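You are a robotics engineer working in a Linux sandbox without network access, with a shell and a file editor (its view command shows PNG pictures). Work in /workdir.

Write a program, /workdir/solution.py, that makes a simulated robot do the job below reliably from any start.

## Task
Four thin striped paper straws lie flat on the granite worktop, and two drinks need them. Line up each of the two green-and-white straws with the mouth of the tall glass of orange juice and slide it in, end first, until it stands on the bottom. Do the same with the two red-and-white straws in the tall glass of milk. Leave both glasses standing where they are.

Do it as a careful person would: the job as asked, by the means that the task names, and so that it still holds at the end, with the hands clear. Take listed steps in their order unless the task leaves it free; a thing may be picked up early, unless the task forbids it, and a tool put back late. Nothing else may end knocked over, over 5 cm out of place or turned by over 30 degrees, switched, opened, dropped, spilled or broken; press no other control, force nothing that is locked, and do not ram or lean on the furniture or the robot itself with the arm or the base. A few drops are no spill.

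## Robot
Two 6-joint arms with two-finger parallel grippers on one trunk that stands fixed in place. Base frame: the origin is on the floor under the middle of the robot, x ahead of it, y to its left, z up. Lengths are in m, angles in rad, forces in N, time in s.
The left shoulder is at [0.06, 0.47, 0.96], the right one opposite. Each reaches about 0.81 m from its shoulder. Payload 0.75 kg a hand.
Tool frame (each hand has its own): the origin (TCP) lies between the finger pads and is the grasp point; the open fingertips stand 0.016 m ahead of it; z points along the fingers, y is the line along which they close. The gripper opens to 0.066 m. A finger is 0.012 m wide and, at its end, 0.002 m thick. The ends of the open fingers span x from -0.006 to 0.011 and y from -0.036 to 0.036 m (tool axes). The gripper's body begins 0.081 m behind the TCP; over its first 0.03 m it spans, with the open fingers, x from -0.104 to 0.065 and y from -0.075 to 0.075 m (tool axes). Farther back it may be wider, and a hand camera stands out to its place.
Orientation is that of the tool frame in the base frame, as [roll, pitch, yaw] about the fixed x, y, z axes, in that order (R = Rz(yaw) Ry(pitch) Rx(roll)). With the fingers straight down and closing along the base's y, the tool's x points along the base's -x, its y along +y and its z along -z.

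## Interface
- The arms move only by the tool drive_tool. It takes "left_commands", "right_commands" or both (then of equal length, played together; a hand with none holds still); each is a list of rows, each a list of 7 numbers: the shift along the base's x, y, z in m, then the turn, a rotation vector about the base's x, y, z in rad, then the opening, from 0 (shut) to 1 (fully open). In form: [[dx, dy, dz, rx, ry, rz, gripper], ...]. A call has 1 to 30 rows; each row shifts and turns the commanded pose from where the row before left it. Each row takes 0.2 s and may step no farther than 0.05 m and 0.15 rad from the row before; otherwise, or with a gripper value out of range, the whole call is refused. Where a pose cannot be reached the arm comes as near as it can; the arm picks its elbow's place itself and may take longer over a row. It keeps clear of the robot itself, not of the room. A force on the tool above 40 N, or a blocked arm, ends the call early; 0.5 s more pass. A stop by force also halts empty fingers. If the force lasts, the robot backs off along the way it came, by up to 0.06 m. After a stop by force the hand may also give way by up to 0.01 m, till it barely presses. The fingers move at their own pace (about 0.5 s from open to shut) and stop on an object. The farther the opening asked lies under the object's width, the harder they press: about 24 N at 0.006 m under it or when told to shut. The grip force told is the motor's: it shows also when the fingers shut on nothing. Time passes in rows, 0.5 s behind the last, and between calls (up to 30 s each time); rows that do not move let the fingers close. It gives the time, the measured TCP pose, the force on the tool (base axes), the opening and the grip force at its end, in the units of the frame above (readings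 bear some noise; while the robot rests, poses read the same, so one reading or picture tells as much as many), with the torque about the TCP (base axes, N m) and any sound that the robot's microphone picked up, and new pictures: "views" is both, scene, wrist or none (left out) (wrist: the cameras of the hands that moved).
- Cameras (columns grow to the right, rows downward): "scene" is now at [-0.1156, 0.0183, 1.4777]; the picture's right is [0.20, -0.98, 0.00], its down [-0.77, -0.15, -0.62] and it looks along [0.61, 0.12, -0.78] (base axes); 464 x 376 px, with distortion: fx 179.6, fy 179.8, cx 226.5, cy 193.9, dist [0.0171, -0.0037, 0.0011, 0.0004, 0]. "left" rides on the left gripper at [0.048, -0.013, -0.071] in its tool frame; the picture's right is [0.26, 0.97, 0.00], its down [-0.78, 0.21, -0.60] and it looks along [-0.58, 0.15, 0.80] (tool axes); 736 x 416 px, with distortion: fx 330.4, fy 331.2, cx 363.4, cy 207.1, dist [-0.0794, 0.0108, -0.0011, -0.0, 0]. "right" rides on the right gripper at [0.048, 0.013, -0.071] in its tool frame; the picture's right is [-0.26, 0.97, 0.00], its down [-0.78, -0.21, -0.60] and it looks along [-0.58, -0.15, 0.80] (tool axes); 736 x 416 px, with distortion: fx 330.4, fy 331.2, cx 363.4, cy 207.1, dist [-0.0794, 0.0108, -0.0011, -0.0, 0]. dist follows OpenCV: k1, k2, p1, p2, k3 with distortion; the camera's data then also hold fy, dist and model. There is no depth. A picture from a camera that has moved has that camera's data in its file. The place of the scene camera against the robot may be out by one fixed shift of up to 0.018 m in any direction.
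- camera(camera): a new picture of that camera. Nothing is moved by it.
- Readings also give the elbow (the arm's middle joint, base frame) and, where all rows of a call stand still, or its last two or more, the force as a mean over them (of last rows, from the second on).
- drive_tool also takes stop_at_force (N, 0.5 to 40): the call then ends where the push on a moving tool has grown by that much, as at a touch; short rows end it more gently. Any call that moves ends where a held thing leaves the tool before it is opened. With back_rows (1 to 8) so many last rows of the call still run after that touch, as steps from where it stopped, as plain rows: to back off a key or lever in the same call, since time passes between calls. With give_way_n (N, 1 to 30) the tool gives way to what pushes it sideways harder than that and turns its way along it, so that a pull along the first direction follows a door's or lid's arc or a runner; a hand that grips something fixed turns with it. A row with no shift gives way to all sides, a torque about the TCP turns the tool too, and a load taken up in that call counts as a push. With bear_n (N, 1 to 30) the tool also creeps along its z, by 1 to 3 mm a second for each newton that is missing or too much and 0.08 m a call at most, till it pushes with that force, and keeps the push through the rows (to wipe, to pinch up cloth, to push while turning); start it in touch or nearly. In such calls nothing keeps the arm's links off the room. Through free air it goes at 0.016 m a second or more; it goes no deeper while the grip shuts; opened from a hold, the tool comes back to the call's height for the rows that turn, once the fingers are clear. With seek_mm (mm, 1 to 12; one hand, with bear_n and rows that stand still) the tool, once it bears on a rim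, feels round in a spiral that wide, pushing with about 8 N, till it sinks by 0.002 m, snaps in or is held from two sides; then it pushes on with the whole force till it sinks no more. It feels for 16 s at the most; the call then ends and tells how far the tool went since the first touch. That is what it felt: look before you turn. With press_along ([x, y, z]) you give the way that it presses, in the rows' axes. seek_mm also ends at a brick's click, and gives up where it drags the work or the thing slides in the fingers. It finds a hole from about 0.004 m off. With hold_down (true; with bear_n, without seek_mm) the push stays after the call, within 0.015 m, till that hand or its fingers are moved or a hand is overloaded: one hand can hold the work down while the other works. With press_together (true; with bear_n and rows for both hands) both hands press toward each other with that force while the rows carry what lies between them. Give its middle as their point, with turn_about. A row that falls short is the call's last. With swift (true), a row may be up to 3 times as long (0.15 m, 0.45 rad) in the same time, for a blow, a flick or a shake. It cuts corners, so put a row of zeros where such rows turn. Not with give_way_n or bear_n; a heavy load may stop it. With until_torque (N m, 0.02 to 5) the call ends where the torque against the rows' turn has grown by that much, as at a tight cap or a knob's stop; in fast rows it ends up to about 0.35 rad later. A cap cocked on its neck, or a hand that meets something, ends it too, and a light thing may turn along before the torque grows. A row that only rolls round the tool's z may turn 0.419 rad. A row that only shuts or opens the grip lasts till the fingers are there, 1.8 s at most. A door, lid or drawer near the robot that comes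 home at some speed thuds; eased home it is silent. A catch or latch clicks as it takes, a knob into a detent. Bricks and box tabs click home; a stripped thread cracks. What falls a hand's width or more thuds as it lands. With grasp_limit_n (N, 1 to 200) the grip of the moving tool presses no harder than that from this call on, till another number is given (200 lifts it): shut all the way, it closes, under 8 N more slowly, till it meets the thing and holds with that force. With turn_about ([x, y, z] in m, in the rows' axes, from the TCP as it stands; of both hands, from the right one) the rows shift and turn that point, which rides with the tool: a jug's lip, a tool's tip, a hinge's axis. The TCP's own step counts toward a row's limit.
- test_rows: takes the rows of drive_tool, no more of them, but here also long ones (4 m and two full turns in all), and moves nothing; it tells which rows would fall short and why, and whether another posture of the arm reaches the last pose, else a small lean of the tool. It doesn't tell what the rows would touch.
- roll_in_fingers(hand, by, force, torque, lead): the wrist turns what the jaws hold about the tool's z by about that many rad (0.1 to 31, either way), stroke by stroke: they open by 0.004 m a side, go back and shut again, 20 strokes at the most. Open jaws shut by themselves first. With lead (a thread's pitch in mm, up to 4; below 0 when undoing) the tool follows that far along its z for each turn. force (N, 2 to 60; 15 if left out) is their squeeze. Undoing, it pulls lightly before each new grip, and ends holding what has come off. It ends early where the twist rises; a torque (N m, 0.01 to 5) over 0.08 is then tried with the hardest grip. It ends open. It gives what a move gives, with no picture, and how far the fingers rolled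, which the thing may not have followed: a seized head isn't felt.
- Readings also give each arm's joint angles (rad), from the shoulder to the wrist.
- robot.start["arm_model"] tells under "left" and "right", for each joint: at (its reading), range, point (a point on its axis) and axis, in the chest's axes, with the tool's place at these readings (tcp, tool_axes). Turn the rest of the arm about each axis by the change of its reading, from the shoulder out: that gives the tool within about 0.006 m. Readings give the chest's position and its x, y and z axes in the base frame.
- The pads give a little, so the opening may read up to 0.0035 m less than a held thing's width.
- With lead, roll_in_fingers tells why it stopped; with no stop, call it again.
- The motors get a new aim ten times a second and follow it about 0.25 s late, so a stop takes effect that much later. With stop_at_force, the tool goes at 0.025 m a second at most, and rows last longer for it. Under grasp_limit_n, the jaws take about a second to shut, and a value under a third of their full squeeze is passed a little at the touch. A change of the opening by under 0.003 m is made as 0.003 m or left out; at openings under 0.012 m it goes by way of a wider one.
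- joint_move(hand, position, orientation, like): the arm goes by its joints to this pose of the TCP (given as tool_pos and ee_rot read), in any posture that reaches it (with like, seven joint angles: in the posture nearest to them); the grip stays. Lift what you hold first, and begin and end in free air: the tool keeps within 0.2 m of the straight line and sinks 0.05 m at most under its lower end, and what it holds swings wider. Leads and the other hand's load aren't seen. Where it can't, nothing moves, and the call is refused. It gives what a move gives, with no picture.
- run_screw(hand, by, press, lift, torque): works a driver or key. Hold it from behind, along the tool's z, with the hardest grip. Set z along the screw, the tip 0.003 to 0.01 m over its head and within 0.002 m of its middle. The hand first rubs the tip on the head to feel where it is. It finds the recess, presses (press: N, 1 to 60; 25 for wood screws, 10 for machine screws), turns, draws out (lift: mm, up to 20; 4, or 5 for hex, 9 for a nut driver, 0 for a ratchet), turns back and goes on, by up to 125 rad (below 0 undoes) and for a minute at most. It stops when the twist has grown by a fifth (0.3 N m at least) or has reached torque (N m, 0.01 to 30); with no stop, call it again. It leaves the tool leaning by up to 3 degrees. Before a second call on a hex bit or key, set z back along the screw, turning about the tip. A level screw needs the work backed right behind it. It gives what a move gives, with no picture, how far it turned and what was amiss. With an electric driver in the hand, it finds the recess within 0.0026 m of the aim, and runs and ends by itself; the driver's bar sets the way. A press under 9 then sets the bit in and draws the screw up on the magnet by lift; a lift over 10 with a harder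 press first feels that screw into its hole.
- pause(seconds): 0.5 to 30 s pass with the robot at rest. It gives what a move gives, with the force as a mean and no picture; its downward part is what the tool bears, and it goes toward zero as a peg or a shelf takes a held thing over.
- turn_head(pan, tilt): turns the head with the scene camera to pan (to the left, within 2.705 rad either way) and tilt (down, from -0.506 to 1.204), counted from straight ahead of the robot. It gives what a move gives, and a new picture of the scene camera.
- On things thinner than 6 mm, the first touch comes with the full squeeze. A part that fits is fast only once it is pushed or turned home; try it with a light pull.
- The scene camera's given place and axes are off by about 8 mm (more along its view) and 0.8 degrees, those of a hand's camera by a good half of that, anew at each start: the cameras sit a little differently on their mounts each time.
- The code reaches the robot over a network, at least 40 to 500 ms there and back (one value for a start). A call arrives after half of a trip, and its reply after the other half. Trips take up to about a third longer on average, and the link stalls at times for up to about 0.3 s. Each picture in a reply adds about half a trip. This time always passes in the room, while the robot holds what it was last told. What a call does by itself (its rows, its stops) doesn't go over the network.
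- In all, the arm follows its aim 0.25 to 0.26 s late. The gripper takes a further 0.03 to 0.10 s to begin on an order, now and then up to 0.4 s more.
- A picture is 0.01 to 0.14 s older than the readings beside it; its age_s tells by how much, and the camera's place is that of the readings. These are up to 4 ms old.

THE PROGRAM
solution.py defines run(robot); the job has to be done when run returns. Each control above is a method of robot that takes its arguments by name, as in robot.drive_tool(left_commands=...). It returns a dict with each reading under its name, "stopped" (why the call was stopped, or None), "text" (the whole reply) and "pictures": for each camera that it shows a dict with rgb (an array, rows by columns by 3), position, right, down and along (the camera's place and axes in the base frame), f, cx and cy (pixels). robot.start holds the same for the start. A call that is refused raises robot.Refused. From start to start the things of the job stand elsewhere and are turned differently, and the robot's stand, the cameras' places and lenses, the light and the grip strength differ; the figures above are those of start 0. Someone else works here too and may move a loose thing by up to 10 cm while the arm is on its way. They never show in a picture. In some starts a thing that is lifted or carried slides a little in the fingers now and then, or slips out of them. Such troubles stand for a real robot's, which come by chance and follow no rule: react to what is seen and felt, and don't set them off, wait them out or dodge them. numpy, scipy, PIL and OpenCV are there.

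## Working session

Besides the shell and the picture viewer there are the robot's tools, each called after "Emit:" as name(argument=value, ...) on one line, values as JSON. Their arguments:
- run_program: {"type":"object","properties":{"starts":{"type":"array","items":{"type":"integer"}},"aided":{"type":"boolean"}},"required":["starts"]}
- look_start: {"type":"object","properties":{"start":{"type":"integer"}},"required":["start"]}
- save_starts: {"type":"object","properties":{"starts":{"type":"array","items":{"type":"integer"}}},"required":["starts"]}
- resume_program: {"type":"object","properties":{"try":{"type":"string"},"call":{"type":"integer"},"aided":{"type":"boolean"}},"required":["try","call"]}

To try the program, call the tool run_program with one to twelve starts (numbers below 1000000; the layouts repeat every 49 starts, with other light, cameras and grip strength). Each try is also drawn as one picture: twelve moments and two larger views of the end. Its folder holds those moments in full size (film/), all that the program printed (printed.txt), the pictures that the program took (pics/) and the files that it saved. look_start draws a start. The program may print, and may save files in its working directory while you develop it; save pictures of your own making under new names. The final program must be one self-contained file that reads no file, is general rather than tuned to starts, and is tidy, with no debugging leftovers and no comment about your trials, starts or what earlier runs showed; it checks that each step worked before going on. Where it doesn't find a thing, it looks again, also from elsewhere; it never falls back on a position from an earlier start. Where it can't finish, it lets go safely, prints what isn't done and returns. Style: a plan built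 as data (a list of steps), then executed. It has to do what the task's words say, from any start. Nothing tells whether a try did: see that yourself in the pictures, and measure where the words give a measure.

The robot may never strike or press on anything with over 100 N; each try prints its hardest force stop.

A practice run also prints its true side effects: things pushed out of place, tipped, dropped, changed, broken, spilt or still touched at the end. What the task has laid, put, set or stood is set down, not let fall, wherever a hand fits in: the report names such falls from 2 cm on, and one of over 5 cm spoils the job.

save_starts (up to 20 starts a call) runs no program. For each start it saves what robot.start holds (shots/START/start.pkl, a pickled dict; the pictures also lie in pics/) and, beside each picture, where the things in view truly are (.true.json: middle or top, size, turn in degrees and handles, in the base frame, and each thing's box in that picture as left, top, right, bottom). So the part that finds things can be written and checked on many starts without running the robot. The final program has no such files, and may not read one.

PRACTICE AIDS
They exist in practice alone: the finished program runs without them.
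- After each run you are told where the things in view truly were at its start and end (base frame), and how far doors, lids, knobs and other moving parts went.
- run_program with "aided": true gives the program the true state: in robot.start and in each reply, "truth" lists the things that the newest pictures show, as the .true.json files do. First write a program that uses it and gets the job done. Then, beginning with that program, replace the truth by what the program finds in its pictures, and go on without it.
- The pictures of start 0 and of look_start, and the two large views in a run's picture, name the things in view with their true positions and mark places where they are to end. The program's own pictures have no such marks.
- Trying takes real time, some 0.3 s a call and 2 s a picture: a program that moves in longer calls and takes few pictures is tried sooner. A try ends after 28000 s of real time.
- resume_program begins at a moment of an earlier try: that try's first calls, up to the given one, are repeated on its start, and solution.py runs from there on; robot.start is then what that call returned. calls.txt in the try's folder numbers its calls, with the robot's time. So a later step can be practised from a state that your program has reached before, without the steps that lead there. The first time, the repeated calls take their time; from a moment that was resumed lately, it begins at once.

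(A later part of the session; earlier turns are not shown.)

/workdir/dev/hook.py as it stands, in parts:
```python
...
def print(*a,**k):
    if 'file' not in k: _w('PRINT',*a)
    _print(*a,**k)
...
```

```bash
cd /workdir && for r in 014 015 016 017 018 019 020 021 022; do echo "== $r"; head -c 1500 runs/${r}_start5/printed.txt; done
```

```text
== 014
20.4/0.3@257.5
0.006 6.8/0.7@258.5 6.8/0.3@259.7 19.4/0.1@260.7
0.006 6.8/0.2@261.8 6.5/0.3@263.0 19.0/0.1@264.1
0.006 6.5/0.1@265.1 6.5/0.2@266.3 19.7/0.1@267.4
0.005 4.1/0.1@269.1 4.1/0.0@270.3 19.4/0.0@271.4
0.005 5.1/0.0@272.2 4.8/0.0@273.4 19.4/0.0@274.5
0.005 4.8/0.0@275.5 4.4/0.0@276.7 18.7/0.0@277.8
0.0045 4.1/1.3@278.8 4.1/0.8@280.0 19.4/0.1@281.1
0.0045 4.4/0.1@282.1 4.4/0.1@283.3 19.0/0.0@284.4
0.0045 4.1/0.1@285.4 4.1/0.1@286.6 19.4/0.1@287.7
0.004 4.8/0.1@288.7 4.8/0.0@289.9 19.0/0.0@291.0
0.004 4.1/0.1@291.8 4.1/0.0@293.0 19.7/0.1@294.1
0.004 4.1/0.7@295.1 4.1/1.5@296.4 19.4/0.1@297.2
0.0035 3.7/3.6@298.2 3.7/3.7@299.5 19.0/0.0@300.3
0.0035 4.4/0.1@301.3 4.4/0.1@302.6 20.1/0.0@303.6
0.0035 3.7/0.1@305.4 3.7/0.1@306.6 19.0/0.1@307.6
0.003 3.1/4.3@308.7 3.1/3.9@309.9 20.1/0.1@310.9
0.003 3.4/3.7@312.0 3.4/3.7@313.2 20.1/0.1@314.2
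0.003 3.7/0.0@315.3 3.7/0.0@316.5 19.0/0.0@317.6
== 015
== 016
5.1/4.8@259.2 5.1/5.4@260.4 5.1/4.6@261.6 25.8/0.1@262.7
3.4/5.3@265.4 3.4/4.7@266.6 3.4/5.8@267.9 25.8/0.1@268.9
3.4/3.6@271.5 3.4/3.8@272.7 3.4/4.0@273.9 25.8/0.0@275.0
3.4/5.3@277.5 3.4/5.6@278.8 3.4/5.4@280.0 25.5/0.0@281.0
2.7/5.4@283.8 2.7/5.7@285.0 2.7/5.5@286.2 25.2/0.2@287.2
2.4/5.6@289.8 2.7/3.4@291.1 2.7/4.0@292.3 25.2/0.0@293.3
2.7/5.0@296.1 2.7/5.7@297.3 2.7/5.4@298.5 24.8/0.1@299.6
1.4/32.6@301.6 2.0/5.8@302.8 2.0/6.0@304.0 25.8/0.0@305.3
2.0/5.6@307.8 2.4/5.4@309.1 2.4/4.9@310.3 25.8/0.0@311.3
1.7/20.6@313.4 1.7/20.5@314.6 1.7/21.2@315.8 25.2/0.0@316.9
2.0/5.5@319.6 2.4/4.1@320.8 2.4/3.6@322.1 25.8/0.1@323.4
1.7/19.5@325.6 1.7/18.9@326.8 1.7/19.2@328.0 25.2/0.1@329.1
2.0/5.5@332.0 2.4/4.4@333.2 2.4/3.6@334.4 25.8/0.1@335.5
1.7/19.9@337.8 1.7/20.2@339.0 1.7/20.3@340.2 25.8/0.1@341.2
1.7/18.8@343.3 1.7/18.6@344.5 1.7/18.6@345.7 25.5/0.0@346.8
2.4/3.8@349.5 2.4/4.0@350.7 2.4/3.5@352.0 25.8/0.1@353.0
== 017
5.1/4.8@259.2 z0.9165 5.1/5.4@260.4 z0.9165
25.8/0.0@261.6 z0.9170
3.4/5.6@264.6 z0.9168 3.4/4.6@265.8 z0.9168
25.8/0.2@267.0 z0.9167
3.1/5.6@269.7 z0.9166 3.1/5.7@270.9 z0.9166
25.8/0.0@272.2 z0.9168
== 018
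16.3/0.2
0.006 8.8/0.2>6.8/0.6 9.2/0.1>5.8/0.0 9.2/0.1>5.4/1.3 8.5/0.1>5.8/0.2 8.8/0.0>6.5/0.1 8.2/0.0>5.4/0.7
0.0055 8.5/0.0>5.4/0.0 8.5/0.0>5.4/0.0 8.8/0.0>5.8/0.0 9.5/0.0>5.4/0.0 8.5/0.1>5.4/0.4 8.5/0.1>5.4/0.0
0.005 8.8/0.0>5.1/2.7 9.9/0.1>5.4/2.5 8.2/0.0>5.4/1.4 8.2/0.1>5.4/0.9 8.2/0.1>5.4/1.1 8.5/0.0>5.8/0.0
0.0045 8.8/0.1>5.1/4.1 9.9/0.1>5.1/4.4 9.5/0.0>5.1/4.2 9.5/0.0>4.1/0.0 9.5/0.0>4.4/0.0 8.2/0.0>4.8/0.0
0.004 9.2/0.1>4.1/0.4 9.5/0.0>4.8/0.1 8.5/0.1>3.7/1.2 9.5/0.1>4.1/0.2 9.9/0.1>3.7/1.3 9.2/0.1>3.7/2.4
0.0035 9.2/0.1>3.7/3.3 9.2/0.1>3.7/1.6 9.2/0.1>3.7/0.8 9.9/0.1>3.7/1.8 9.2/0.2>3.7/4.0 9.2/0.0>3.7/0.3
0.003 9.5/0.1>3.7/2.9 9.2/0.0>3.7/3.5 8.8/0.0>3.7/4.6 8.8/0.1>3.7/3.6 8.8/0.0>3.7/0.0 8.8/0.0>3.4/3.1
== 019
16.3/0.2
0.0052 5.4/2.8 5.4/2.3 5.4/1.2 5.4/1.2 5.4/1.1 5.4/0.5 5.4/0.0 5.8/0.0 5.4/2.4 5.4/1.0
0.0052 5.4/0.2 5.8/0.0 5.8/0.2 5.1/2.7 5.4/1.2 5.4/0.0 5.4/0.1 6.1/0.0 11.9/0.0 5.4/1.0
0.0052 5.4/0.0 5.1/3.2 5.4/2.1 5.1/1.8 5.4/2.0 5.4/0.1 5.1/2.7 5.4/0.2 6.1/0.0 5.4/1.7
0.0052 5.4/0.1 5.4/0.7 5.4/0.4 5.4/0.9 5.4/0.0 5.8/0.2 5.4/1.5 5.4/0.8 5.4/1.2 5.4/0.2
0.0048 4.1/0.0 4.4/0.1 11.6/0.0 4.1/0.1 4.4/0.1 4.1/0.0 4.1/0.1 4.1/0.0 4.1/0.0 4.1/0.0
0.0048 4.8/0.0 4.4/0.0 4.1/0.3 4.1/0.0 4.8/0.1 4.4/0.1 4.1/0.1 4.1/0.0 4.8/0.1 4.4/0.1
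0.0048 5.1/0.0 5.4/0.0 5.1/0.1 4.1/0.1 4.1/0.0 4.1/0.0 4.8/0.1 5.4/0.1 4.4/0.1 4.1/0.1
0.0048 4.1/0.1 4.1/0.0 4.1/0.0 4.8/0.1 4.1/0.2 4.1/0.0 4.1/0.1 4.1/0.0 4.1/0.1 4.8/0.1
0.0044 5.4/0.1 3.7/1.1 4.1/1.0 4.1/0.6 4.1/0.9 4.1/0.8 4.1/0.7 4.1/0.1 4.1/0.1 4.1/0.9
0.0044 4.1/0.2 4.1/0.1 4.1/0.3 4.1/1.0 4.4/0.0 4.1/0.1 4.4/0.1 4.8/0.0 3.7/1.7 4.1/0.6
0.0044 4.8/0.0 4.4/0.0 11.6/0.1 4.1/0.0 4.1/0.1 4.1/0.1 4.8/0.1 4.1/0.1 3.7/1.0 4.1/0.9
0.0044 4.1/0.2 4.4/0.1 4.8/0.1 4.1/1.2 4.1/0.5 4.1/1.3 4.4/0.1 4.1/0.8 4.1/0.0 4.1/0.2
0.004 11.2/0.1 3.7/1.0 3.7/1.8 3.7/1.0 3.7/1.7 3.7/1.4 3.7/2.2 3.7/1.7 3.7/1.8 3.7/1.3
0.004 3.7/2.1 9.5/0.0 4.1/0.3 4.1/0.6 4.8/0.2 11.6/0.0 3.7/1.9 4.1/1.0 3.7/0.8 4.1/1.2
0.004 4.1/1.1 4.1/0.7 4.4/0.0 4.4/0.1 3.7/1.3 4.1/0.8 4.1/0.7 3.7/0.4 4.1/0.4 4.1/0.4
== 020
20.4/0.3/257.5s
0.0056 5.4/2.8/1.0s 6.1/0.2/1.0s 5.4/0.3/1.1s 5.4/0.1/1.1s 6.1/0.0/1.0s 5.4/2.5/1.1s 5.4/0.4/1.0s 5.4/0.1/1.0s 6.5/0.1/1.0s 6.1/0.1/0.8s
0.0056 5.4/1.6/1.1s 5.4/0.0/1.0s 6.1/0.1/1.1s 5.4/0.7/1.1s 5.4/0.2/1.0s 5.8/0.0/1.1s 6.5/0.0/0.8s 5.4/0.0/1.1s 5.8/0.1/1.0s 5.8/0.0/1.0s
0.0053 6.1/0.0/1.0s 5.4/0.3/5.7s 5.8/0.1/1.0s 6.1/0.1/1.1s 5.4/0.1/1.1s 5.4/0.1/1.0s 6.1/0.1/1.0s 5.4/0.0/5.7s 5.8/0.0/1.0s 5.8/0.0/1.1s
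0.0053 5.4/1.7/1.0s 6.1/0.1/0.8s 5.4/2.2/1.1s 5.4/0.4/1.0s 5.8/0.0/1.1s 6.1/0.0/1.0s 5.4/2.1/1.0s 5.4/0.7/1.1s 5.4/0.1/1.0s 5.8/0.1/1.0s
0.005 5.1/1.9/1.1s 5.4/1.0/1.0s 5.4/1.0/5.7s 5.4/0.1/5.6s 4.1/0.1/1.7s 4.8/0.1/1.1s 4.4/0.0/1.0s 5.1/0.1/0.8s 4.8/0.0/1.0s 4.1/0.1/1.0s
0.005 5.4/0.1/1.0s 5.8/0.1/1.0s 4.4/0.1/1.0s 4.1/0.4/1.0s 5.4/0.0/1.0s 5.1/0.1/1.1s 5.1/0.1/1.0s 4.8/0.1/1.2s 4.8/0.1/1.0s 4.1/0.6/1.2s
0.0047 4.8/0.1/1.0s 4.4/0.1/1.1s 5.4/0.1/1.0s 4.1/0.4/1.0s 5.1/0.0/1.1s 4.8/0.1/1.0s 4.1/0.2/1.1s 4.8/0.1/1.0s 4.1/0.2/1.0s 5.1/0.1/1.1s
== 021
12.2/0.3/258.1s
0.0053 5.4/0.2/1.5s 6.5/0.0/1.1s 5.1/0.5/1.6s 4.4/0.9/1.3s 5.8/0.0/0.9s 6.5/0.0/1.1s 5.8/0.0/1.0s 6.5/0.1/0.8s
0.005 5.1/0.0/1.6s 5.1/0.1/1.6s 4.8/0.0/1.5s 4.4/0.0/1.5s 5.1/0.1/1.4s 4.4/0.1/1.5s 4.8/0.1/1.5s 4.4/0.0/1.6s
0.005 4.8/0.0/1.4s 5.8/0.0/1.1s 6.5/0.0/1.0s 4.4/0.1/1.3s 4.8/0.1/1.5s 6.5/0.0/0.8s 4.4/0.0/1.8s 4.4/0.1/1.5s
0.0047 4.1/0.0/1.5s 4.4/0.1/1.6s 5.8/0.2/1.0s 4.4/0.0/1.4s 4.8/0.1/1.6s 5.8/0.1/1.1s 4.1/0.0/1.3s 4.4/0.1/1.5s
0.0047 4.4/0.1/1.4s 4.4/0.0/1.6s 5.8/0.0/1.1s 4.4/0.1/1.5s 4.8/0.1/1.3s 6.1/0.1/1.0s 4.1/0.1/1.6s 4.4/0.0/1.6s
0.0043 4.8/0.1/1.5s 4.1/0.1/1.4s 4.1/0.1/1.5s 4.1/0.0/1.3s 4.1/0.1/1.3s 4.1/0.1/1.6s 4.1/0.1/1.6s 4.1/0.0/1.5s
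0.0038 4.1/0.2/1.5s 4.1/0.1/1.6s 4.1/0.1/1.6s 4.1/0.1/1.6s 4.1/0.0/1.5s 4.1/0.1/1.5s 4.1/0.1/1.6s 4.1/0.1/1.4s
== 022
5.4/3.5 5.4/2.7 ([0.387, -0.021, 0.948], [0.941, 0.954]) 5.4/3.0 ([0.388, -0.02, 0.956], [0.95, 0.962])
5.4/1.2 5.4/1.0 ([0.39, -0.022, 0.949], [0.942, 0.957]) 5.4/1.4 ([0.391, -0.019, 0.96], [0.953, 0.966])
5.4/1.9 5.4/2.1 ([0.389, -0.024, 0.948], [0.94, 0.955]) 5.4/2.3 ([0.391, -0.021, 0.956], [0.95, 0.962])
5.4/2.0 5.4/2.1 ([0.39, -0.022, 0.949], [0.942, 0.956]) 5.4/2.4 ([0.391, -0.02, 0.954], [0.948, 0.961])
5.4/1.8 5.4/2.5 ([0.39, -0.021, 0.946], [0.938, 0.953]) 5.4/1.6 ([0.391, -0.02, 0.952], [0.946, 0.959])
5.4/1.8 5.4/2.3 ([0.391, -0.021, 0.945], [0.937, 0.953]) 5.4/1.9 ([0.391, -0.02, 0.955], [0.949, 0.962])
5.4/2.0 5.4/2.0 ([0.391, -0.021, 0.946], [0.939, 0.953]) 5.4/1.6 ([0.393, -0.018, 0.96], [0.955, 0.966])
6.5/0.0 6.5/0.0 ([0.391, -0.021, 0.903], [0.899, 0.907]) 6.5/0.0 ([0.391, -0.021, 0.903], [0.899, 0.907])
5.4/2.4 5.4/1.9 ([0.391, -0.022, 0.947], [0.94, 0.955]) 5.4/1.7 ([0.39, -0.019, 0.958], [0.952, 0.965])
5.4/2.2 5.4/2.1 ([0.39, -0.022, 0.944], [0.937, 0.952]) 5.4/2.2 ([0.391, -0.021, 0.953], [0.947, 0.96])
5.4/2.3 5.4/2.4 ([0.39, -0.022, 0.945], [0.937, 0.953]) 5.4/2.0 ([0.393, -0.019, 0.96], [0.955, 0.966])
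5.4/2.4 5.4/2.0 ([0.392, -0.02, 0.948], [0.941, 0.955]) 5.4/2.5 ([0.391, -0.02, 0.956], [0.949, 0.962])
5.4/2.3 5.4/2.1 ([0.391, -0.021, 0.948], [0.941, 0.956]) 5.4/2.2 ([0.393, -0.021, 0.957], [0.95, 0.963])
5.4/2.8 5.4/2.7 ([0.393, -0.021, 0.948], [0.941, 0.955]) 5.4/2.3 ([0.393, -0.017, 0.957], [0.951, 0.964])
5.4/2.6 5.4/2.6 ([0.39, -0.022, 0.948
```

```bash
cd /workdir && cp solution.py /tmp/sol_024.py && cat > solution.py <<'EOF'
import numpy as np, pickle
def run(robot):
    log={}
    def go(ws,move=0.,**kw):
        rows=[[0,0,move*(1 if i%2 else -1),0,0,0,w/66.] for i,w in enumerate(ws)]
        r=robot.drive_tool(left_commands=rows,right_commands=rows,**kw)
        return (r['t'],r['left_opening']*1e3,r['left_grasp_force'],r['right_opening']*1e3,r['right_grasp_force'])
    def proto(name,a,b,n=20,**kw):
        out=[]
        for i in range(n):
            x=go(a);y=go(b,**kw);out.append((x,y))
        log[name]=np.array(out)
    proto('shut',[12],[0],4)
    proto('12>5.5',[12],[5.5])
    proto('9>5.5',[9],[5.5])
    proto('26>5.5',[26],[5.5])
    proto('12>5.5x3',[12],[5.5]*3)
    proto('12>9,5.5',[12],[9,5.5])
    proto('12>ramp',[12],list(np.linspace(11.5,5.5,13)),10)
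    proto('12>5.5move',[12],[5.5,5.5],move=.002)
    proto('0>5.5',[0],[5.5])
    proto('12>7',[12],[7])
    proto('30>20',[30],[20])
    proto('lim3 12>5.5',[12],[5.5],grasp_limit_n=3)
    proto('lim1 12>5.5',[12],[5.5],grasp_limit_n=1)
    proto('lim10 12>5.5',[12],[5.5],grasp_limit_n=10)
    pickle.dump(log,open('log.pkl','wb'))
EOF
```

```text
(no output)
```

Emit:
run_program(starts=[40,28,8], aided=true)

```text
start 40: the program ran to its end; ended at 644 s after 508 calls; force stops 0; side effects: none; picture: runs/025_start40/film.png
truly, at the start (base frame, m): paper straw middle [0.385, 0.23, 0.903], turned 93.0 degrees; glass top [0.399, 0.064, 0.914], turned 34.0 degrees; paper straw middle [0.438, 0.23, 0.903], turned -84.0 degrees; paper straw middle [0.35, -0.207, 0.903], turned 7.0 degrees; glass top [0.548, -0.043, 0.914], turned -59.0 degrees; paper straw middle [0.564, -0.196, 0.903], turned 179.0 degrees; tall glass middle [0.399, 0.064, 0.975], turned 34.0 degrees; tall glass middle [0.548, -0.043, 0.975], turned -59.0 degrees; top island storage unit drawer middle [0.502, -0.12, 0.78], slid to 0.0 (shut 0.0, open 0.475); dial middle [0.61, -0.33, 0.948], turned to 0.0 degrees (shut 0.0, open 355.0)
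truly, at the end (base frame, m): paper straw middle [0.385, 0.23, 0.903], turned 93.0 degrees; glass top [0.399, 0.064, 0.914], turned 34.0 degrees; paper straw middle [0.438, 0.23, 0.903], turned -84.0 degrees; paper straw middle [0.35, -0.207, 0.903], turned 7.0 degrees; glass top [0.548, -0.043, 0.914], turned -59.0 degrees; tall glass middle [0.399, 0.064, 0.975], turned 34.0 degrees; tall glass middle [0.548, -0.043, 0.975], turned -59.0 degrees; top island storage unit drawer middle [0.502, -0.12, 0.78], slid to 0.0 (shut 0.0, open 0.475); dial middle [0.61, -0.33, 0.948], turned to 0.0 degrees (shut 0.0, open 355.0)
truly, parts that move: top island storage unit drawer slides from 0 (shut) to 475 (open) mm: 0 at the start, 0 to 0 on the way, 0 at the end; dial turns from 0 (shut) to 355 (open) degrees: 0 at the start, 0 to 0 on the way, 0 at the end

start 28: the program ran to its end; ended at 631 s after 508 calls; force stops 0; side effects: none; picture: runs/025_start28/film.png
truly, at the start (base frame, m): paper straw middle [0.489, 0.232, 0.903], turned -156.0 degrees; glass top [0.414, 0.089, 0.914], turned -156.0 degrees; paper straw middle [0.306, 0.191, 0.903], turned 111.0 degrees; paper straw middle [0.468, -0.005, 0.903], turned -2.0 degrees; glass top [0.616, -0.014, 0.914], turned 101.0 degrees; paper straw middle [0.478, -0.232, 0.903], turned -146.0 degrees; tall glass middle [0.414, 0.089, 0.975], turned -156.0 degrees; tall glass middle [0.616, -0.014, 0.975], turned 101.0 degrees; top island storage unit drawer middle [0.502, -0.12, 0.78], slid to 0.0 (shut 0.0, open 0.475); dial middle [0.61, -0.33, 0.948], turned to 0.0 degrees (shut 0.0, open 355.0); kitchen timer middle [0.61, -0.33, 0.917], turned -80.0 degrees
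truly, at the end (base frame, m): paper straw middle [0.489, 0.232, 0.903], turned -156.0 degrees; glass top [0.414, 0.089, 0.914], turned -156.0 degrees; paper straw middle [0.306, 0.191, 0.903], turned 111.0 degrees; paper straw middle [0.468, -0.005, 0.903], turned -2.0 degrees; glass top [0.616, -0.014, 0.914], turned 101.0 degrees; paper straw middle [0.478, -0.232, 0.903], turned -146.0 degrees; tall glass middle [0.414, 0.089, 0.975], turned -156.0 degrees; tall glass middle [0.616, -0.014, 0.975], turned 101.0 degrees; top island storage unit drawer middle [0.502, -0.12, 0.78], slid to 0.0 (shut 0.0, open 0.475); dial middle [0.61, -0.33, 0.948], turned to 0.0 degrees (shut 0.0, open 355.0); kitchen timer middle [0.61, -0.33, 0.917], turned -80.0 degrees
truly, parts that move: top island storage unit drawer slides from 0 (shut) to 475 (open) mm: 0 at the start, 0 to 0 on the way, 0 at the end; dial turns from 0 (shut) to 355 (open) degrees: 0 at the start, 0 to 0 on the way, 0 at the end

start 8: the program ran to its end; ended at 606 s after 508 calls; force stops 0; side effects: none; picture: runs/025_start8/film.png
truly, at the start (base frame, m): paper straw middle [0.508, 0.178, 0.903], turned -98.0 degrees; glass top [0.619, 0.117, 0.914], turned -104.0 degrees; paper straw middle [0.402, 0.104, 0.903], turned -122.0 degrees; paper straw middle [0.537, -0.185, 0.903], turned 66.0 degrees; glass top [0.513, -0.029, 0.914], turned 175.0 degrees; paper straw middle [0.633, -0.127, 0.903], turned -76.0 degrees; tall glass middle [0.513, -0.029, 0.975], turned 175.0 degrees; tall glass middle [0.619, 0.117, 0.975], turned -104.0 degrees; top island storage unit drawer middle [0.502, -0.12, 0.78], slid to 0.0 (shut 0.0, open 0.475); dial middle [0.61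, -0.33, 0.948], turned to 0.0 degrees (shut 0.0, open 355.0)
truly, at the end (base frame, m): paper straw middle [0.508, 0.178, 0.903], turned -98.0 degrees; glass top [0.619, 0.117, 0.914], turned -104.0 degrees; paper straw middle [0.402, 0.104, 0.903], turned -122.0 degrees; paper straw middle [0.537, -0.185, 0.903], turned 66.0 degrees; glass top [0.513, -0.029, 0.914], turned 175.0 degrees; paper straw middle [0.633, -0.127, 0.903], turned -76.0 degrees; tall glass middle [0.513, -0.029, 0.975], turned 175.0 degrees; tall glass middle [0.619, 0.117, 0.975], turned -104.0 degrees; top island storage unit drawer middle [0.502, -0.12, 0.78], slid to 0.0 (shut 0.0, open 0.475); dial middle [0.61, -0.33, 0.948], turned to 0.0 degrees (shut 0.0, open 355.0)
truly, parts that move: top island storage unit drawer slides from 0 (shut) to 475 (open) mm: 0 at the start, 0 to 0 on the way, 0 at the end; dial turns from 0 (shut) to 355 (open) degrees: 0 at the start, 0 to 0 on the way, 0 at the end
```

```bash
cd /workdir && cat > dev/t30.py <<'EOF'
import pickle,sys,numpy as np,glob
for d in sorted(glob.glob('/workdir/runs/%s_start*'%sys.argv[1])):
    log=pickle.load(open(d+'/log.pkl','rb'));print(d)
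    for k,v in log.items():
        for h,c in (('L',1),('R',3)):
            print('%-14s'%k,h,'from %.1f'%v[:,0,c].mean(),'m %.2f sd %.2f'%(v[:,1,c].mean(),v[:,1,c].std()),' '.join('%.1f'%x for x in v[:,1,c]), 'F%.1f'%v[:,1,c+1].max())
        print(' '*16,'dt',' '.join('%.1f'%x for x in v[:,1,0]-v[:,0,0]))
EOF
python dev/t30.py 025
```

```text
/workdir/runs/025_start28
shut           L from 12.1 m 0.00 sd 0.00 0.0 0.0 0.0 0.0 F20.6
shut           R from 12.2 m 0.00 sd 0.00 0.0 0.0 0.0 0.0 F20.7
                 dt 1.0 1.0 1.0 1.1
12>5.5         L from 12.1 m 5.90 sd 0.00 5.9 5.9 5.9 5.9 5.9 5.9 5.9 5.9 5.9 5.9 5.9 5.9 5.9 5.9 5.9 5.9 5.9 5.9 5.9 5.9 F0.3
12>5.5         R from 12.1 m 5.90 sd 0.00 5.9 5.9 5.9 5.9 5.9 5.9 5.9 5.9 5.9 5.9 5.9 5.9 5.9 5.9 5.9 5.9 5.9 5.9 5.9 5.9 F0.2
                 dt 1.0 0.8 1.1 1.1 1.0 0.8 1.1 1.0 1.0 0.8 1.1 1.3 1.0 1.0 1.0 1.0 1.0 1.1 1.1 1.1
9>5.5          L from 9.2 m 5.37 sd 0.54 4.7 6.2 6.2 5.5 5.1 5.9 5.1 5.9 5.1 5.5 5.1 5.9 5.9 5.1 4.7 6.2 4.7 4.7 4.7 5.1 F0.1
9>5.5          R from 8.9 m 5.28 sd 0.46 5.9 5.5 5.1 5.5 5.1 4.7 4.7 4.7 4.7 4.7 5.9 5.9 5.5 5.5 5.1 5.9 5.9 5.5 5.1 4.7 F0.2
                 dt 1.4 1.4 1.3 1.4 1.3 1.0 1.2 1.0 1.2 1.0 1.1 1.4 1.6 1.0 1.3 1.2 1.3 1.5 1.4 1.6
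26>5.5         L from 25.9 m 5.51 sd 0.61 6.2 4.7 5.1 6.2 4.7 5.5 4.7 5.1 6.2 6.2 6.6 5.1 5.9 5.9 5.5 5.1 6.2 4.7 5.5 5.1 F0.2
26>5.5         R from 26.0 m 5.39 sd 0.60 5.1 6.2 6.2 6.2 4.7 5.5 4.7 5.5 5.5 4.7 5.1 6.2 4.7 5.1 6.2 4.7 5.5 5.1 6.2 4.7 F0.2
                 dt 1.1 1.0 1.0 1.0 1.0 1.0 1.3 1.0 1.0 1.0 1.0 1.1 1.1 1.1 1.0 1.2 1.1 1.1 1.0 1.0
12>5.5x3       L from 12.1 m 5.55 sd 0.53 6.2 6.2 4.7 5.5 5.1 5.9 5.9 5.9 5.5 5.1 6.2 6.2 4.7 5.1 6.2 4.7 5.5 5.1 5.9 5.5 F0.2
12>5.5x3       R from 12.1 m 5.41 sd 0.61 5.5 5.1 6.2 4.7 5.1 6.2 4.7 5.1 5.9 6.2 6.2 6.2 4.7 5.5 4.7 5.1 6.2 4.7 5.5 4.7 F0.1
                 dt 1.5 1.5 1.5 1.4 1.2 1.5 1.5 1.4 1.4 1.5 1.5 1.4 1.4 1.4 1.5 1.4 1.4 1.4 1.4 1.5
12>9,5.5       L from 12.1 m 5.58 sd 0.54 5.9 5.1 6.6 4.7 5.1 6.2 5.9 5.1 5.5 5.1 5.9 6.2 5.1 4.7 5.5 6.2 5.1 6.2 5.9 5.5 F0.2
12>9,5.5       R from 12.1 m 5.51 sd 0.57 6.2 5.5 4.7 5.5 5.9 6.2 5.1 5.5 4.7 4.7 4.7 5.9 5.9 6.2 4.7 6.2 6.2 5.5 5.1 5.9 F0.2
                 dt 1.8 1.8 1.1 1.2 1.9 2.0 1.8 1.3 1.2 1.7 1.6 1.9 1.5 2.0 1.7 1.3 1.6 1.8 1.1 1.2
12>ramp        L from 12.0 m 6.28 sd 0.64 7.0 7.0 6.6 5.9 5.9 6.6 7.0 6.2 5.1 5.5 F0.1
12>ramp        R from 12.0 m 6.23 sd 0.74 6.6 5.1 4.7 7.0 6.6 6.6 5.9 6.6 7.0 6.2 F0.2
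                 dt 4.0 4.7 4.3 3.6 4.2 3.8 4.6 3.9 4.8 4.0
12>5.5move     L from 12.1 m 5.35 sd 0.51 5.1 5.9 5.9 5.5 4.7 5.1 6.2 4.7 5.5 5.1 4.7 5.1 5.9 5.9 5.5 5.5 4.7 5.1 6.2 4.7 F0.2
12>5.5move     R from 12.1 m 5.39 sd 0.63 4.7 5.1 6.2 6.2 4.7 5.5 4.7 5.5 4.7 5.5 5.1 6.2 4.7 5.1 6.2 6.2 4.7 5.1 6.6 5.1 F0.2
                 dt 1.0 1.0 1.1 1.1 1.0 1.0 1.0 1.1 1.0 1.1 1.1 1.0 1.5 1.0 1.0 1.0 1.0 1.0 1.0 1.5
0>5.5          L from 0.0 m 5.90 sd 0.00 5.9 5.9 5.9 5.9 5.9 5.9 5.9 5.9 5.9 5.9 5.9 5.9 5.9 5.9 5.9 5.9 5.9 5.9 5.9 5.9 F0.2
0>5.5          R from 0.0 m 5.90 sd 0.00 5.9 5.9 5.9 5.9 5.9 5.9 5.9 5.9 5.9 5.9 5.9 5.9 5.9 5.9 5.9 5.9 5.9 5.9 5.9 5.9 F0.1
                 dt 1.4 1.0 1.2 1.0 1.0 1.4 1.4 1.1 1.0 1.0 1.1 1.3 1.0 1.5 1.0 1.1 1.0 1.0 1.4 1.4
12>7           L from 12.1 m 5.90 sd 0.00 5.9 5.9 5.9 5.9 5.9 5.9 5.9 5.9 5.9 5.9 5.9 5.9 5.9 5.9 5.9 5.9 5.9 5.9 5.9 5.9 F0.1
12>7           R from 12.1 m 5.90 sd 0.00 5.9 5.9 5.9 5.9 5.9 5.9 5.9 5.9 5.9 5.9 5.9 5.9 5.9 5.9 5.9 5.9 5.9 5.9 5.9 5.9 F0.2
                 dt 0.9 1.0 1.0 0.8 0.9 1.0 1.0 1.2 1.3 1.0 1.1 1.1 0.9 1.0 1.2 1.0 0.8 1.0 1.2 1.0
30>20          L from 30.0 m 19.90 sd 0.00 19.9 19.9 19.9 19.9 19.9 19.9 19.9 19.9 19.9 19.9 19.9 19.9 19.9 19.9 19.9 19.9 19.9 19.9 19.9 19.9 F0.2
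30>20          R from 30.0 m 19.90 sd 0.00 19.9 19.9 19.9 19.9 19.9 19.9 19.9 19.9 19.9 19.9 19.9 19.9 19.9 19.9 19.9 19.9 19.9 19.9 19.9 19.9 F0.2
                 dt 1.0 1.0 1.1 1.1 1.0 0.8 1.2 1.1 1.1 1.0 1.0 1.0 1.1 1.0 1.0 1.0 1.0 1.1 1.3 1.0
lim3 12>5.5    L from 12.0 m 5.68 sd 0.59 4.7 5.9 6.2 4.7 6.6 5.9 5.9 6.2 4.7 5.9 6.2 4.7 5.9 5.1 5.1 6.2 5.9 5.9 5.9 5.9 F0.1
lim3 12>5.5    R from 12.0 m 5.69 sd 0.54 6.2 4.7 4.7 5.9 6.2 5.9 5.9 6.2 5.9 5.9 6.2 5.1 5.1 5.9 6.2 5.1 5.9 5.9 6.2 4.7 F0.2
                 dt 1.4 1.6 1.5 1.3 1.7 2.0 1.6 1.6 1.7 1.4 1.5 1.4 1.5 1.5 1.9 1.5 1.3 1.5 1.5 1.7
lim1 12>5.5    L from 12.0 m 5.50 sd 0.60 6.2 4.7 5.9 6.2 4.7 5.9 4.7 5.9 4.7 5.9 4.7 5.9 6.2 5.1 5.5 4.7 5.9 6.2 5.1 5.9 F0.1
lim1 12>5.5    R from 12.0 m 5.67 sd 0.61 5.9 6.2 4.7 5.9 6.2 5.1 5.9 6.2 4.7 5.9 6.2 4.7 5.9 6.2 4.7 5.9 6.2 4.7 5.9 6.2 F0.2
                 dt 1.5 1.6 1.6 1.5 1.6 1.9 1.5 1.6 1.6 1.5 1.4 1.6 1.6 1.5 1.6 1.6 1.6 1.6 1.5 1.8
lim10 12>5.5   L from 12.2 m 6.19 sd 1.54 5.9 4.7 9.0 4.3 6.6 7.8 5.1 6.6 5.5 7.4 5.5 4.7 4.3 4.3 5.9 10.1 6.2 7.4 7.0 5.5 F1.4
lim10 12>5.5   R from 12.1 m 6.58 sd 1.18 6.2 7.0 7.8 6.6 7.0 6.2 4.7 6.6 7.0 8.6 5.1 5.9 5.1 5.5 7.4 9.4 5.5 5.5 7.4 7.0 F0.7
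                 dt 2.2 1.6 1.0 1.6 1.7 1.6 1.6 1.6 1.6 0.9 1.6 1.6 1.8 1.6 1.6 1.0 1.6 1.6 1.6 1.4
/workdir/runs/025_start40
shut           L from 11.9 m 0.00 sd 0.00 0.0 0.0 0.0 0.0 F26.1
shut           R from 12.0 m 0.00 sd 0.00 0.0 0.0 0.0 0.0 F26.1
                 dt 1.1 1.2 1.1 1.0
12>5.5         L from 11.9 m 5.90 sd 0.00 5.9 5.9 5.9 5.9 5.9 5.9 5.9 5.9 5.9 5.9 5.9 5.9 5.9 5.9 5.9 5.9 5.9 5.9 5.9 5.9 F0.2
12>5.5         R from 11.9 m 5.90 sd 0.00 5.9 5.9 5.9 5.9 5.9 5.9 5.9 5.9 5.9 5.9 5.9 5.9 5.9 5.9 5.9 5.9 5.9 5.9 5.9 5.9 F0.2
                 dt 1.1 1.1 1.1 1.3 1.1 1.1 1.2 1.0 1.1 1.2 1.3 1.1 1.1 1.1 1.1 1.1 1.1 1.1 1.1 1.1
9>5.5          L from 9.2 m 5.46 sd 0.55 5.9 5.3 4.6 5.9 5.6 4.6 4.6 5.0 5.6 5.9 6.3 5.3 4.6 5.9 5.0 5.9 5.9 5.3 6.3 5.6 F0.2
9>5.5          R from 9.1 m 5.58 sd 0.51 5.9 5.9 5.6 6.3 5.6 4.6 5.9 5.9 5.9 6.3 5.3 5.0 5.9 5.9 5.3 4.6 4.6 5.9 5.6 5.6 F0.2
                 dt 1.3 1.1 1.1 1.6 1.3 1.1 1.1 1.2 1.2 1.3 1.4 1.4 1.1 1.1 1.1 1.1 1.1 1.1 1.5 1.4
26>5.5         L from 26.0 m 5.53 sd 0.61 5.0 5.9 5.6 5.3 4.6 5.0 5.9 6.3 4.6 5.0 5.9 5.9 6.3 6.3 4.6 5.3 6.6 5.0 5.9 5.6 F0.1
26>5.5         R from 26.0 m 5.47 sd 0.66 5.0 6.3 4.6 5.0 6.3 6.6 5.0 5.9 5.9 5.6 5.3 4.6 5.0 5.9 6.3 4.6 5.3 6.3 4.6 5.3 F0.1
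                 dt 1.1 1.1 1.2 1.2 1.2 1.2 1.1 1.1 1.1 1.0 1.1 1.3 1.1 1.1 1.1 1.1 1.0 1.1 1.2 1.1
12>5.5x3       L from 12.0 m 5.54 sd 0.55 5.3 5.0 5.6 5.0 6.3 6.3 4.6 5.3 6.3 5.0 5.9 5.6 5.3 6.3 4.6 5.6 5.0 5.9 5.9 5.9 F0.2
12>5.5x3       R from 12.0 m 5.39 sd 0.59 4.6 5.3 4.6 5.3 5.0 5.6 5.0 5.9 5.9 6.3 6.3 4.6 5.3 4.6 5.0 6.3 6.3 5.0 5.6 5.3 F0.1
                 dt 1.6 1.5 1.6 1.5 1.5 1.3 1.5 1.5 1.5 1.5 1.5 1.5 1.4 1.5 1.5 1.3 1.5 1.5 1.5 1.5
12>9,5.5       L from 11.9 m 5.34 sd 0.55 5.0 6.3 5.6 5.9 5.6 5.3 4.6 5.3 4.6 5.0 4.6 5.6 4.6 5.0 6.3 5.3 5.0 5.6 6.3 5.3 F0.2
12>9,5.5       R from 11.9 m 5.44 sd 0.49 5.9 4.6 4.6 5.0 5.6 5.3 5.0 5.9 5.9 6.3 5.9 5.6 5.9 5.9 5.6 5.0 5.3 4.6 5.6 5.3 F0.1
                 dt 1.9 2.0 1.8 1.8 1.3 1.3 1.7 1.3 1.8 1.8 1.3 1.8 1.6 1.4 1.4 1.8 1.8 1.8 2.0 1.8
12>ramp        L from 12.0 m 5.66 sd 0.76 6.6 6.3 5.0 5.6 5.3 6.3 6.9 4.6 5.0 5.0 F0.1
12>ramp        R from 12.1 m 5.99 sd 0.52 6.9 5.6 5.6 5.6 5.9 6.9 6.3 5.3 5.9 5.9 F0.1
                 dt 4.1 3.9 4.2 4.3 4.2 5.3 4.7 4.6 4.9 4.0
12>5.5move     L from 12.0 m 5.39 sd 0.59 5.9 6.3 4.6 5.3 6.3 4.6 5.3 4.6 5.6 5.0 5.9 5.9 5.9 5.6 5.3 4.6 5.0 6.3 4.6 5.3 F0.2
12>5.5move     R from 12.0 m 5.50 sd 0.60 5.9 5.9 6.3 6.3 5.0 5.6 5.0 6.3 4.6 5.0 5.9 5.9 5.9 5.6 5.3 4.6 5.0 6.3 4.6 5.0 F0.1
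                 dt 1.1 1.1 1.2 1.1 1.1 1.1 1.1 1.2 1.1 1.1 1.1 1.1 1.1 1.1 1.1 1.1 1.0 1.1 1.1 1.1
0>5.5          L from 0.0 m 5.90 sd 0.00 5.9 5.9 5.9 5.9 5.9 5.9 5.9 5.9 5.9 5.9 5.9 5.9 5.9 5.9 5.9 5.9 5.9 5.9 5.9 5.9 F0.2
0>5.5          R from 0.0 m 5.90 sd 0.00 5.9 5.9 5.9 5.9 5.9 5.9 5.9 5.9 5.9 5.9 5.9 5.9 5.9 5.9 5.9 5.9 5.9 5.9 5.9 5.9 F0.2
                 dt 1.1 1.1 1.1 1.1 1.2 1.1 1.1 1.1 1.2 1.1 1.1 1.1 1.4 1.1 1.1 1.5 1.0 1.1 1.1 1.0
12>7           L from 11.9 m 5.90 sd 0.00 5.9 5.9 5.9 5.9 5.9 5.9 5.9 5.9 5.9 5.9 5.9 5.9 5.9 5.9 5.9 5.9 5.9 5.9 5.9 5.9 F0.2
12>7           R from 11.9 m 5.90 sd 0.00 5.9 5.9 5.9 5.9 5.9 5.9 5.9 5.9 5.9 5.9 5.9 5.9 5.9 5.9 5.9 5.9 5.9 5.9 5.9 5.9 F0.2
                 dt 1.1 1.1 1.1 1.1 0.9 0.9 1.1 0.9 0.9 1.1 1.3 1.1 1.1 1.0 1.1 0.9 1.1 1.1 1.2 0.9
30>20          L from 30.0 m 20.10 sd 0.00 20.1 20.1 20.1 20.1 20.1 20.1 20.1 20.1 20.1 20.1 20.1 20.1 20.1 20.1 20.1 20.1 20.1 20.1 20.1 20.1 F0.2
30>20          R from 30.0 m 20.10 sd 0.00 20.1 20.1 20.1 20.1 20.1 20.1 20.1 20.1 20.1 20.1 20.1 20.1 20.1 20.1 20.1 20.1 20.1 20.1 20.1 20.1 F0.1
                 dt 1.1 1.1 0.9 1.1 0.9 1.1 1.1 1.1 1.0 1.0 1.1 0.9 1.1 1.1 1.1 0.9 1.1 1.1 1.1 1.1
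lim3 12>5.5    L from 12.0 m 5.87 sd 0.29 5.9 5.9 5.0 5.9 5.9 6.3 5.9 5.9 5.9 5.9 6.3 5.9 5.9 5.6 5.9 5.9 6.3 5.3 5.9 5.9 F0.2
lim3 12>5.5    R from 11.9 m 5.83 sd 0.47 6.3 5.6 5.9 6.3 5.9 5.9 5.6 5.9 5.9 5.9 6.3 4.6 4.6 5.9 6.3 5.6 5.9 5.9 5.9 6.3 F0.1
                 dt 1.7 1.5 1.3 1.9 1.5 1.5 1.8 1.6 1.6 1.7 1.5 1.3 1.5 1.7 1.4 1.6 1.5 1.6 1.7 1.5
lim1 12>5.5    L from 11.9 m 5.83 sd 0.43 4.6 5.9 5.9 5.9 5.9 5.9 6.3 5.9 5.9 5.9 4.6 5.9 5.9 6.3 5.9 5.9 5.9 5.9 6.3 5.9 F0.2
lim1 12>5.5    R from 12.0 m 5.77 sd 0.39 5.6 5.9 5.9 5.9 5.9 5.9 6.3 5.6 5.9 5.9 5.9 5.0 5.9 5.9 5.9 6.3 5.3 4.6 5.9 5.9 F0.2
                 dt 1.6 1.6 1.6 1.6 2.0 1.6 1.5 1.6 1.5 1.6 1.4 1.8 1.7 1.7 1.6 1.6 1.6 2.2 1.5 1.5
lim10 12>5.5   L from 12.0 m 6.49 sd 1.76 5.9 5.3 5.9 5.6 7.9 5.3 7.6 7.3 6.3 6.9 5.6 10.2 4.6 5.0 5.3 11.6 6.3 4.6 7.3 5.3 F0.3
lim10 12>5.5   R from 12.0 m 6.21 sd 1.42 5.9 5.6 4.6 7.3 6.6 7.9 5.0 5.9 5.3 5.9 5.3 10.6 4.6 7.3 4.6 7.3 5.3 5.3 6.6 7.3 F2.0
                 dt 1.6 1.6 1.7 1.7 1.8 1.6 1.5 1.6 1.9 1.9 1.8 1.0 1.6 1.6 1.6 1.0 1.8 1.6 2.1 1.5
/workdir/runs/025_start8
shut           L from 11.9 m 0.00 sd 0.00 0.0 0.0 0.0 0.0 F26.2
shut           R from 11.9 m 0.00 sd 0.00 0.0 0.0 0.0 0.0 F26.3
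                 dt 1.0 1.0 1.1 1.0
12>5.5         L from 12.0 m 6.10 sd 0.00 6.1 6.1 6.1 6.1 6.1 6.1 6.1 6.1 6.1 6.1 6.1 6.1 6.1 6.1 6.1 6.1 6.1 6.1 6.1 6.1 F0.2
12>5.5         R from 12.0 m 6.10 sd 0.00 6.1 6.1 6.1 6.1 6.1 6.1 6.1 6.1 6.1 6.1 6.1 6.1 6.1 6.1 6.1 6.1 6.1 6.1 6.1 6.1 F0.2
                 dt 1.0 1.1 1.0 1.0 1.0 0.8 1.1 1.0 0.8 1.0 1.0 1.0 1.1 1.0 1.0 1.1 1.0 1.0 1.1 1.1
9>5.5          L from 9.0 m 5.44 sd 0.52 5.8 4.6 6.4 5.8 5.1 5.6 6.2 5.1 4.8 5.1 4.5 6.1 5.9 5.9 5.4 5.0 5.6 5.0 5.4 5.4 F0.2
9>5.5          R from 8.7 m 5.67 sd 0.57 5.8 4.6 6.2 5.4 5.4 5.8 5.1 6.1 6.2 5.3 5.1 4.6 6.1 6.4 5.8 6.6 5.8 5.0 6.1 6.1 F0.2
                 dt 1.3 1.2 1.1 1.3 1.3 1.5 1.2 1.1 1.4 1.2 1.5 1.2 1.4 1.0 1.2 1.0 1.5 1.2 1.0 1.4
26>5.5         L from 26.0 m 5.42 sd 0.53 4.8 5.8 5.3 4.6 5.1 6.6 5.0 5.9 5.8 5.4 5.0 5.8 5.4 4.8 5.6 5.1 6.4 4.8 5.8 5.3 F0.2
26>5.5         R from 26.0 m 5.60 sd 0.61 6.1 6.2 6.4 4.8 5.6 5.1 6.6 5.0 5.9 5.8 5.6 5.1 6.2 4.6 5.1 6.4 4.8 5.4 5.1 6.2 F0.1
                 dt 1.0 1.0 1.1 1.0 1.0 1.3 1.0 1.0 1.0 1.0 1.0 1.0 1.0 0.8 1.1 1.0 1.0 1.1 1.0 1.0
12>5.5x3       L from 12.0 m 5.59 sd 0.54 4.6 5.1 6.6 5.0 5.9 5.8 5.6 5.1 6.4 5.0 5.8 5.4 5.0 5.8 5.4 5.0 6.1 6.1 6.1 6.1 F0.2
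12>5.5x3       R from 12.0 m 5.54 sd 0.53 6.4 4.8 5.6 5.1 6.2 4.5 5.0 6.1 5.9 5.8 5.6 5.1 6.4 5.0 5.8 5.4 5.0 5.8 5.8 5.4 F0.2
                 dt 1.5 1.4 1.4 1.5 1.4 1.4 1.5 1.4 1.4 1.4 1.2 1.5 1.4 1.2 1.3 1.4 1.2 1.5 1.4 1.4
12>9,5.5       L from 12.1 m 5.53 sd 0.58 6.1 6.2 5.1 6.2 5.0 5.0 6.2 5.1 6.1 6.4 5.9 5.8 5.0 6.2 5.1 4.8 5.4 5.4 5.1 4.5 F0.2
12>9,5.5       R from 12.0 m 5.46 sd 0.38 5.4 5.8 5.1 4.5 5.0 5.8 5.3 5.0 5.8 5.8 5.8 5.8 6.1 5.6 5.3 5.6 5.6 5.1 5.4 5.4 F0.2
                 dt 1.8 1.8 1.7 1.7 1.8 1.3 1.2 1.6 2.0 1.8 1.8 1.2 2.1 1.2 1.5 1.6 2.0 1.6 1.6 1.7
12>ramp        L from 12.0 m 6.08 sd 0.52 5.4 6.1 6.6 6.1 6.9 5.0 6.1 6.1 6.4 6.1 F0.1
12>ramp        R from 12.2 m 6.12 sd 0.75 6.2 5.0 7.4 7.0 6.4 5.8 5.0 6.2 6.6 5.6 F0.2
                 dt 3.8 4.1 4.0 4.4 4.3 4.5 3.8 4.3 4.0 4.6
12>5.5move     L from 12.0 m 5.62 sd 0.60 6.1 6.1 6.2 6.6 5.0 5.9 5.8 5.6 5.1 6.2 4.6 5.3 4.6 5.1 6.2 6.6 5.0 5.8 5.6 5.1 F0.2
12>5.5move     R from 12.0 m 5.33 sd 0.60 5.1 6.2 4.6 5.4 4.8 5.4 5.1 6.2 6.2 4.6 5.3 4.6 5.3 4.6 5.1 6.2 6.4 4.8 5.6 5.1 F0.2
                 dt 1.0 1.1 1.1 1.0 1.1 1.1 1.0 1.1 1.0 1.0 1.1 1.0 1.0 1.1 1.0 1.0 1.1 1.0 1.0 1.1
0>5.5          L from 0.0 m 6.10 sd 0.00 6.1 6.1 6.1 6.1 6.1 6.1 6.1 6.1 6.1 6.1 6.1 6.1 6.1 6.1 6.1 6.1 6.1 6.1 6.1 6.1 F0.2
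0>5.5          R from 0.0 m 6.10 sd 0.00 6.1 6.1 6.1 6.1 6.1 6.1 6.1 6.1 6.1 6.1 6.1 6.1 6.1 6.1 6.1 6.1 6.1 6.1 6.1 6.1 F0.1
                 dt 1.0 1.3 1.5 1.0 1.3 1.1 1.0 1.0 1.1 1.1 1.0 1.1 1.1 1.0 1.1 1.1 1.0 1.3 1.1 1.0
12>7           L from 12.0 m 6.10 sd 0.00 6.1 6.1 6.1 6.1 6.1 6.1 6.1 6.1 6.1 6.1 6.1 6.1 6.1 6.1 6.1 6.1 6.1 6.1 6.1 6.1 F0.2
12>7           R from 12.0 m 6.10 sd 0.00 6.1 6.1 6.1 6.1 6.1 6.1 6.1 6.1 6.1 6.1 6.1 6.1 6.1 6.1 6.1 6.1 6.1 6.1 6.1 6.1 F0.1
                 dt 0.8 1.1 1.4 0.8 1.1 1.0 0.8 1.1 1.0 0.8 1.1 1.0 0.8 1.1 1.0 0.8 1.1 1.0 0.8 1.1
30>20          L from 30.1 m 20.00 sd 0.00 20.0 20.0 20.0 20.0 20.0 20.0 20.0 20.0 20.0 20.0 20.0 20.0 20.0 20.0 20.0 20.0 20.0 20.0 20.0 20.0 F0.2
30>20          R from 30.1 m 20.00 sd 0.00 20.0 20.0 20.0 20.0 20.0 20.0 20.0 20.0 20.0 20.0 20.0 20.0 20.0 20.0 20.0 20.0 20.0 20.0 20.0 20.0 F0.1
                 dt 1.0 1.0 1.1 1.0 1.1 1.1 1.0 1.1 1.0 1.0 0.9 1.1 1.0 1.1 1.0 0.8 1.1 1.0 1.0 1.0
lim3 12>5.5    L from 12.0 m 5.54 sd 0.62 6.1 6.1 5.0 6.1 4.8 4.6 6.1 6.1 6.2 4.8 6.1 6.1 4.5 6.1 5.9 5.0 5.0 6.1 5.1 5.1 F0.2
lim3 12>5.5    R from 12.0 m 5.75 sd 0.64 6.1 6.1 4.6 6.1 6.1 6.1 4.6 6.1 6.1 6.6 5.8 6.1 6.4 5.1 4.8 4.8 6.1 6.4 5.0 6.1 F0.2
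                 dt 1.5 1.8 1.5 1.4 1.6 1.6 1.5 1.3 1.5 1.5 1.7 1.5 1.4 1.5 1.4 1.7 1.5 1.3 1.4 1.5
lim1 12>5.5    L from 12.0 m 5.70 sd 0.49 5.0 6.1 6.1 6.1 5.1 5.6 6.1 6.1 6.1 5.3 4.8 6.1 6.2 5.4 6.1 6.2 5.4 5.1 5.0 6.1 F0.1
lim1 12>5.5    R from 12.1 m 5.77 sd 0.48 5.1 5.8 6.1 6.1 6.1 5.0 6.1 5.0 6.1 6.1 6.2 6.1 6.1 6.1 5.0 6.1 6.1 6.1 5.1 5.1 F0.1
                 dt 1.3 1.4 1.6 1.5 1.5 1.4 1.7 1.5 1.4 1.5 1.5 1.3 1.5 1.5 1.8 1.4 1.5 1.6 1.5 1.5
lim10 12>5.5   L from 11.9 m 5.82 sd 1.39 6.1 5.9 4.6 5.0 6.1 6.1 4.6 5.0 5.0 4.6 4.6 10.4 5.9 5.4 7.0 4.6 7.4 6.6 7.0 4.5 F0.2
lim10 12>5.5   R from 12.1 m 6.35 sd 1.76 5.8 4.6 4.6 10.2 6.6 5.6 7.2 6.6 7.2 6.4 5.1 11.5 5.1 6.4 7.4 5.3 4.5 6.4 5.8 4.6 F0.1
                 dt 1.5 1.6 1.6 1.5 1.6 1.5 1.6 1.7 1.7 1.5 1.6 1.0 1.6 1.5 1.5 1.5 1.5 1.6 1.6 1.5
```

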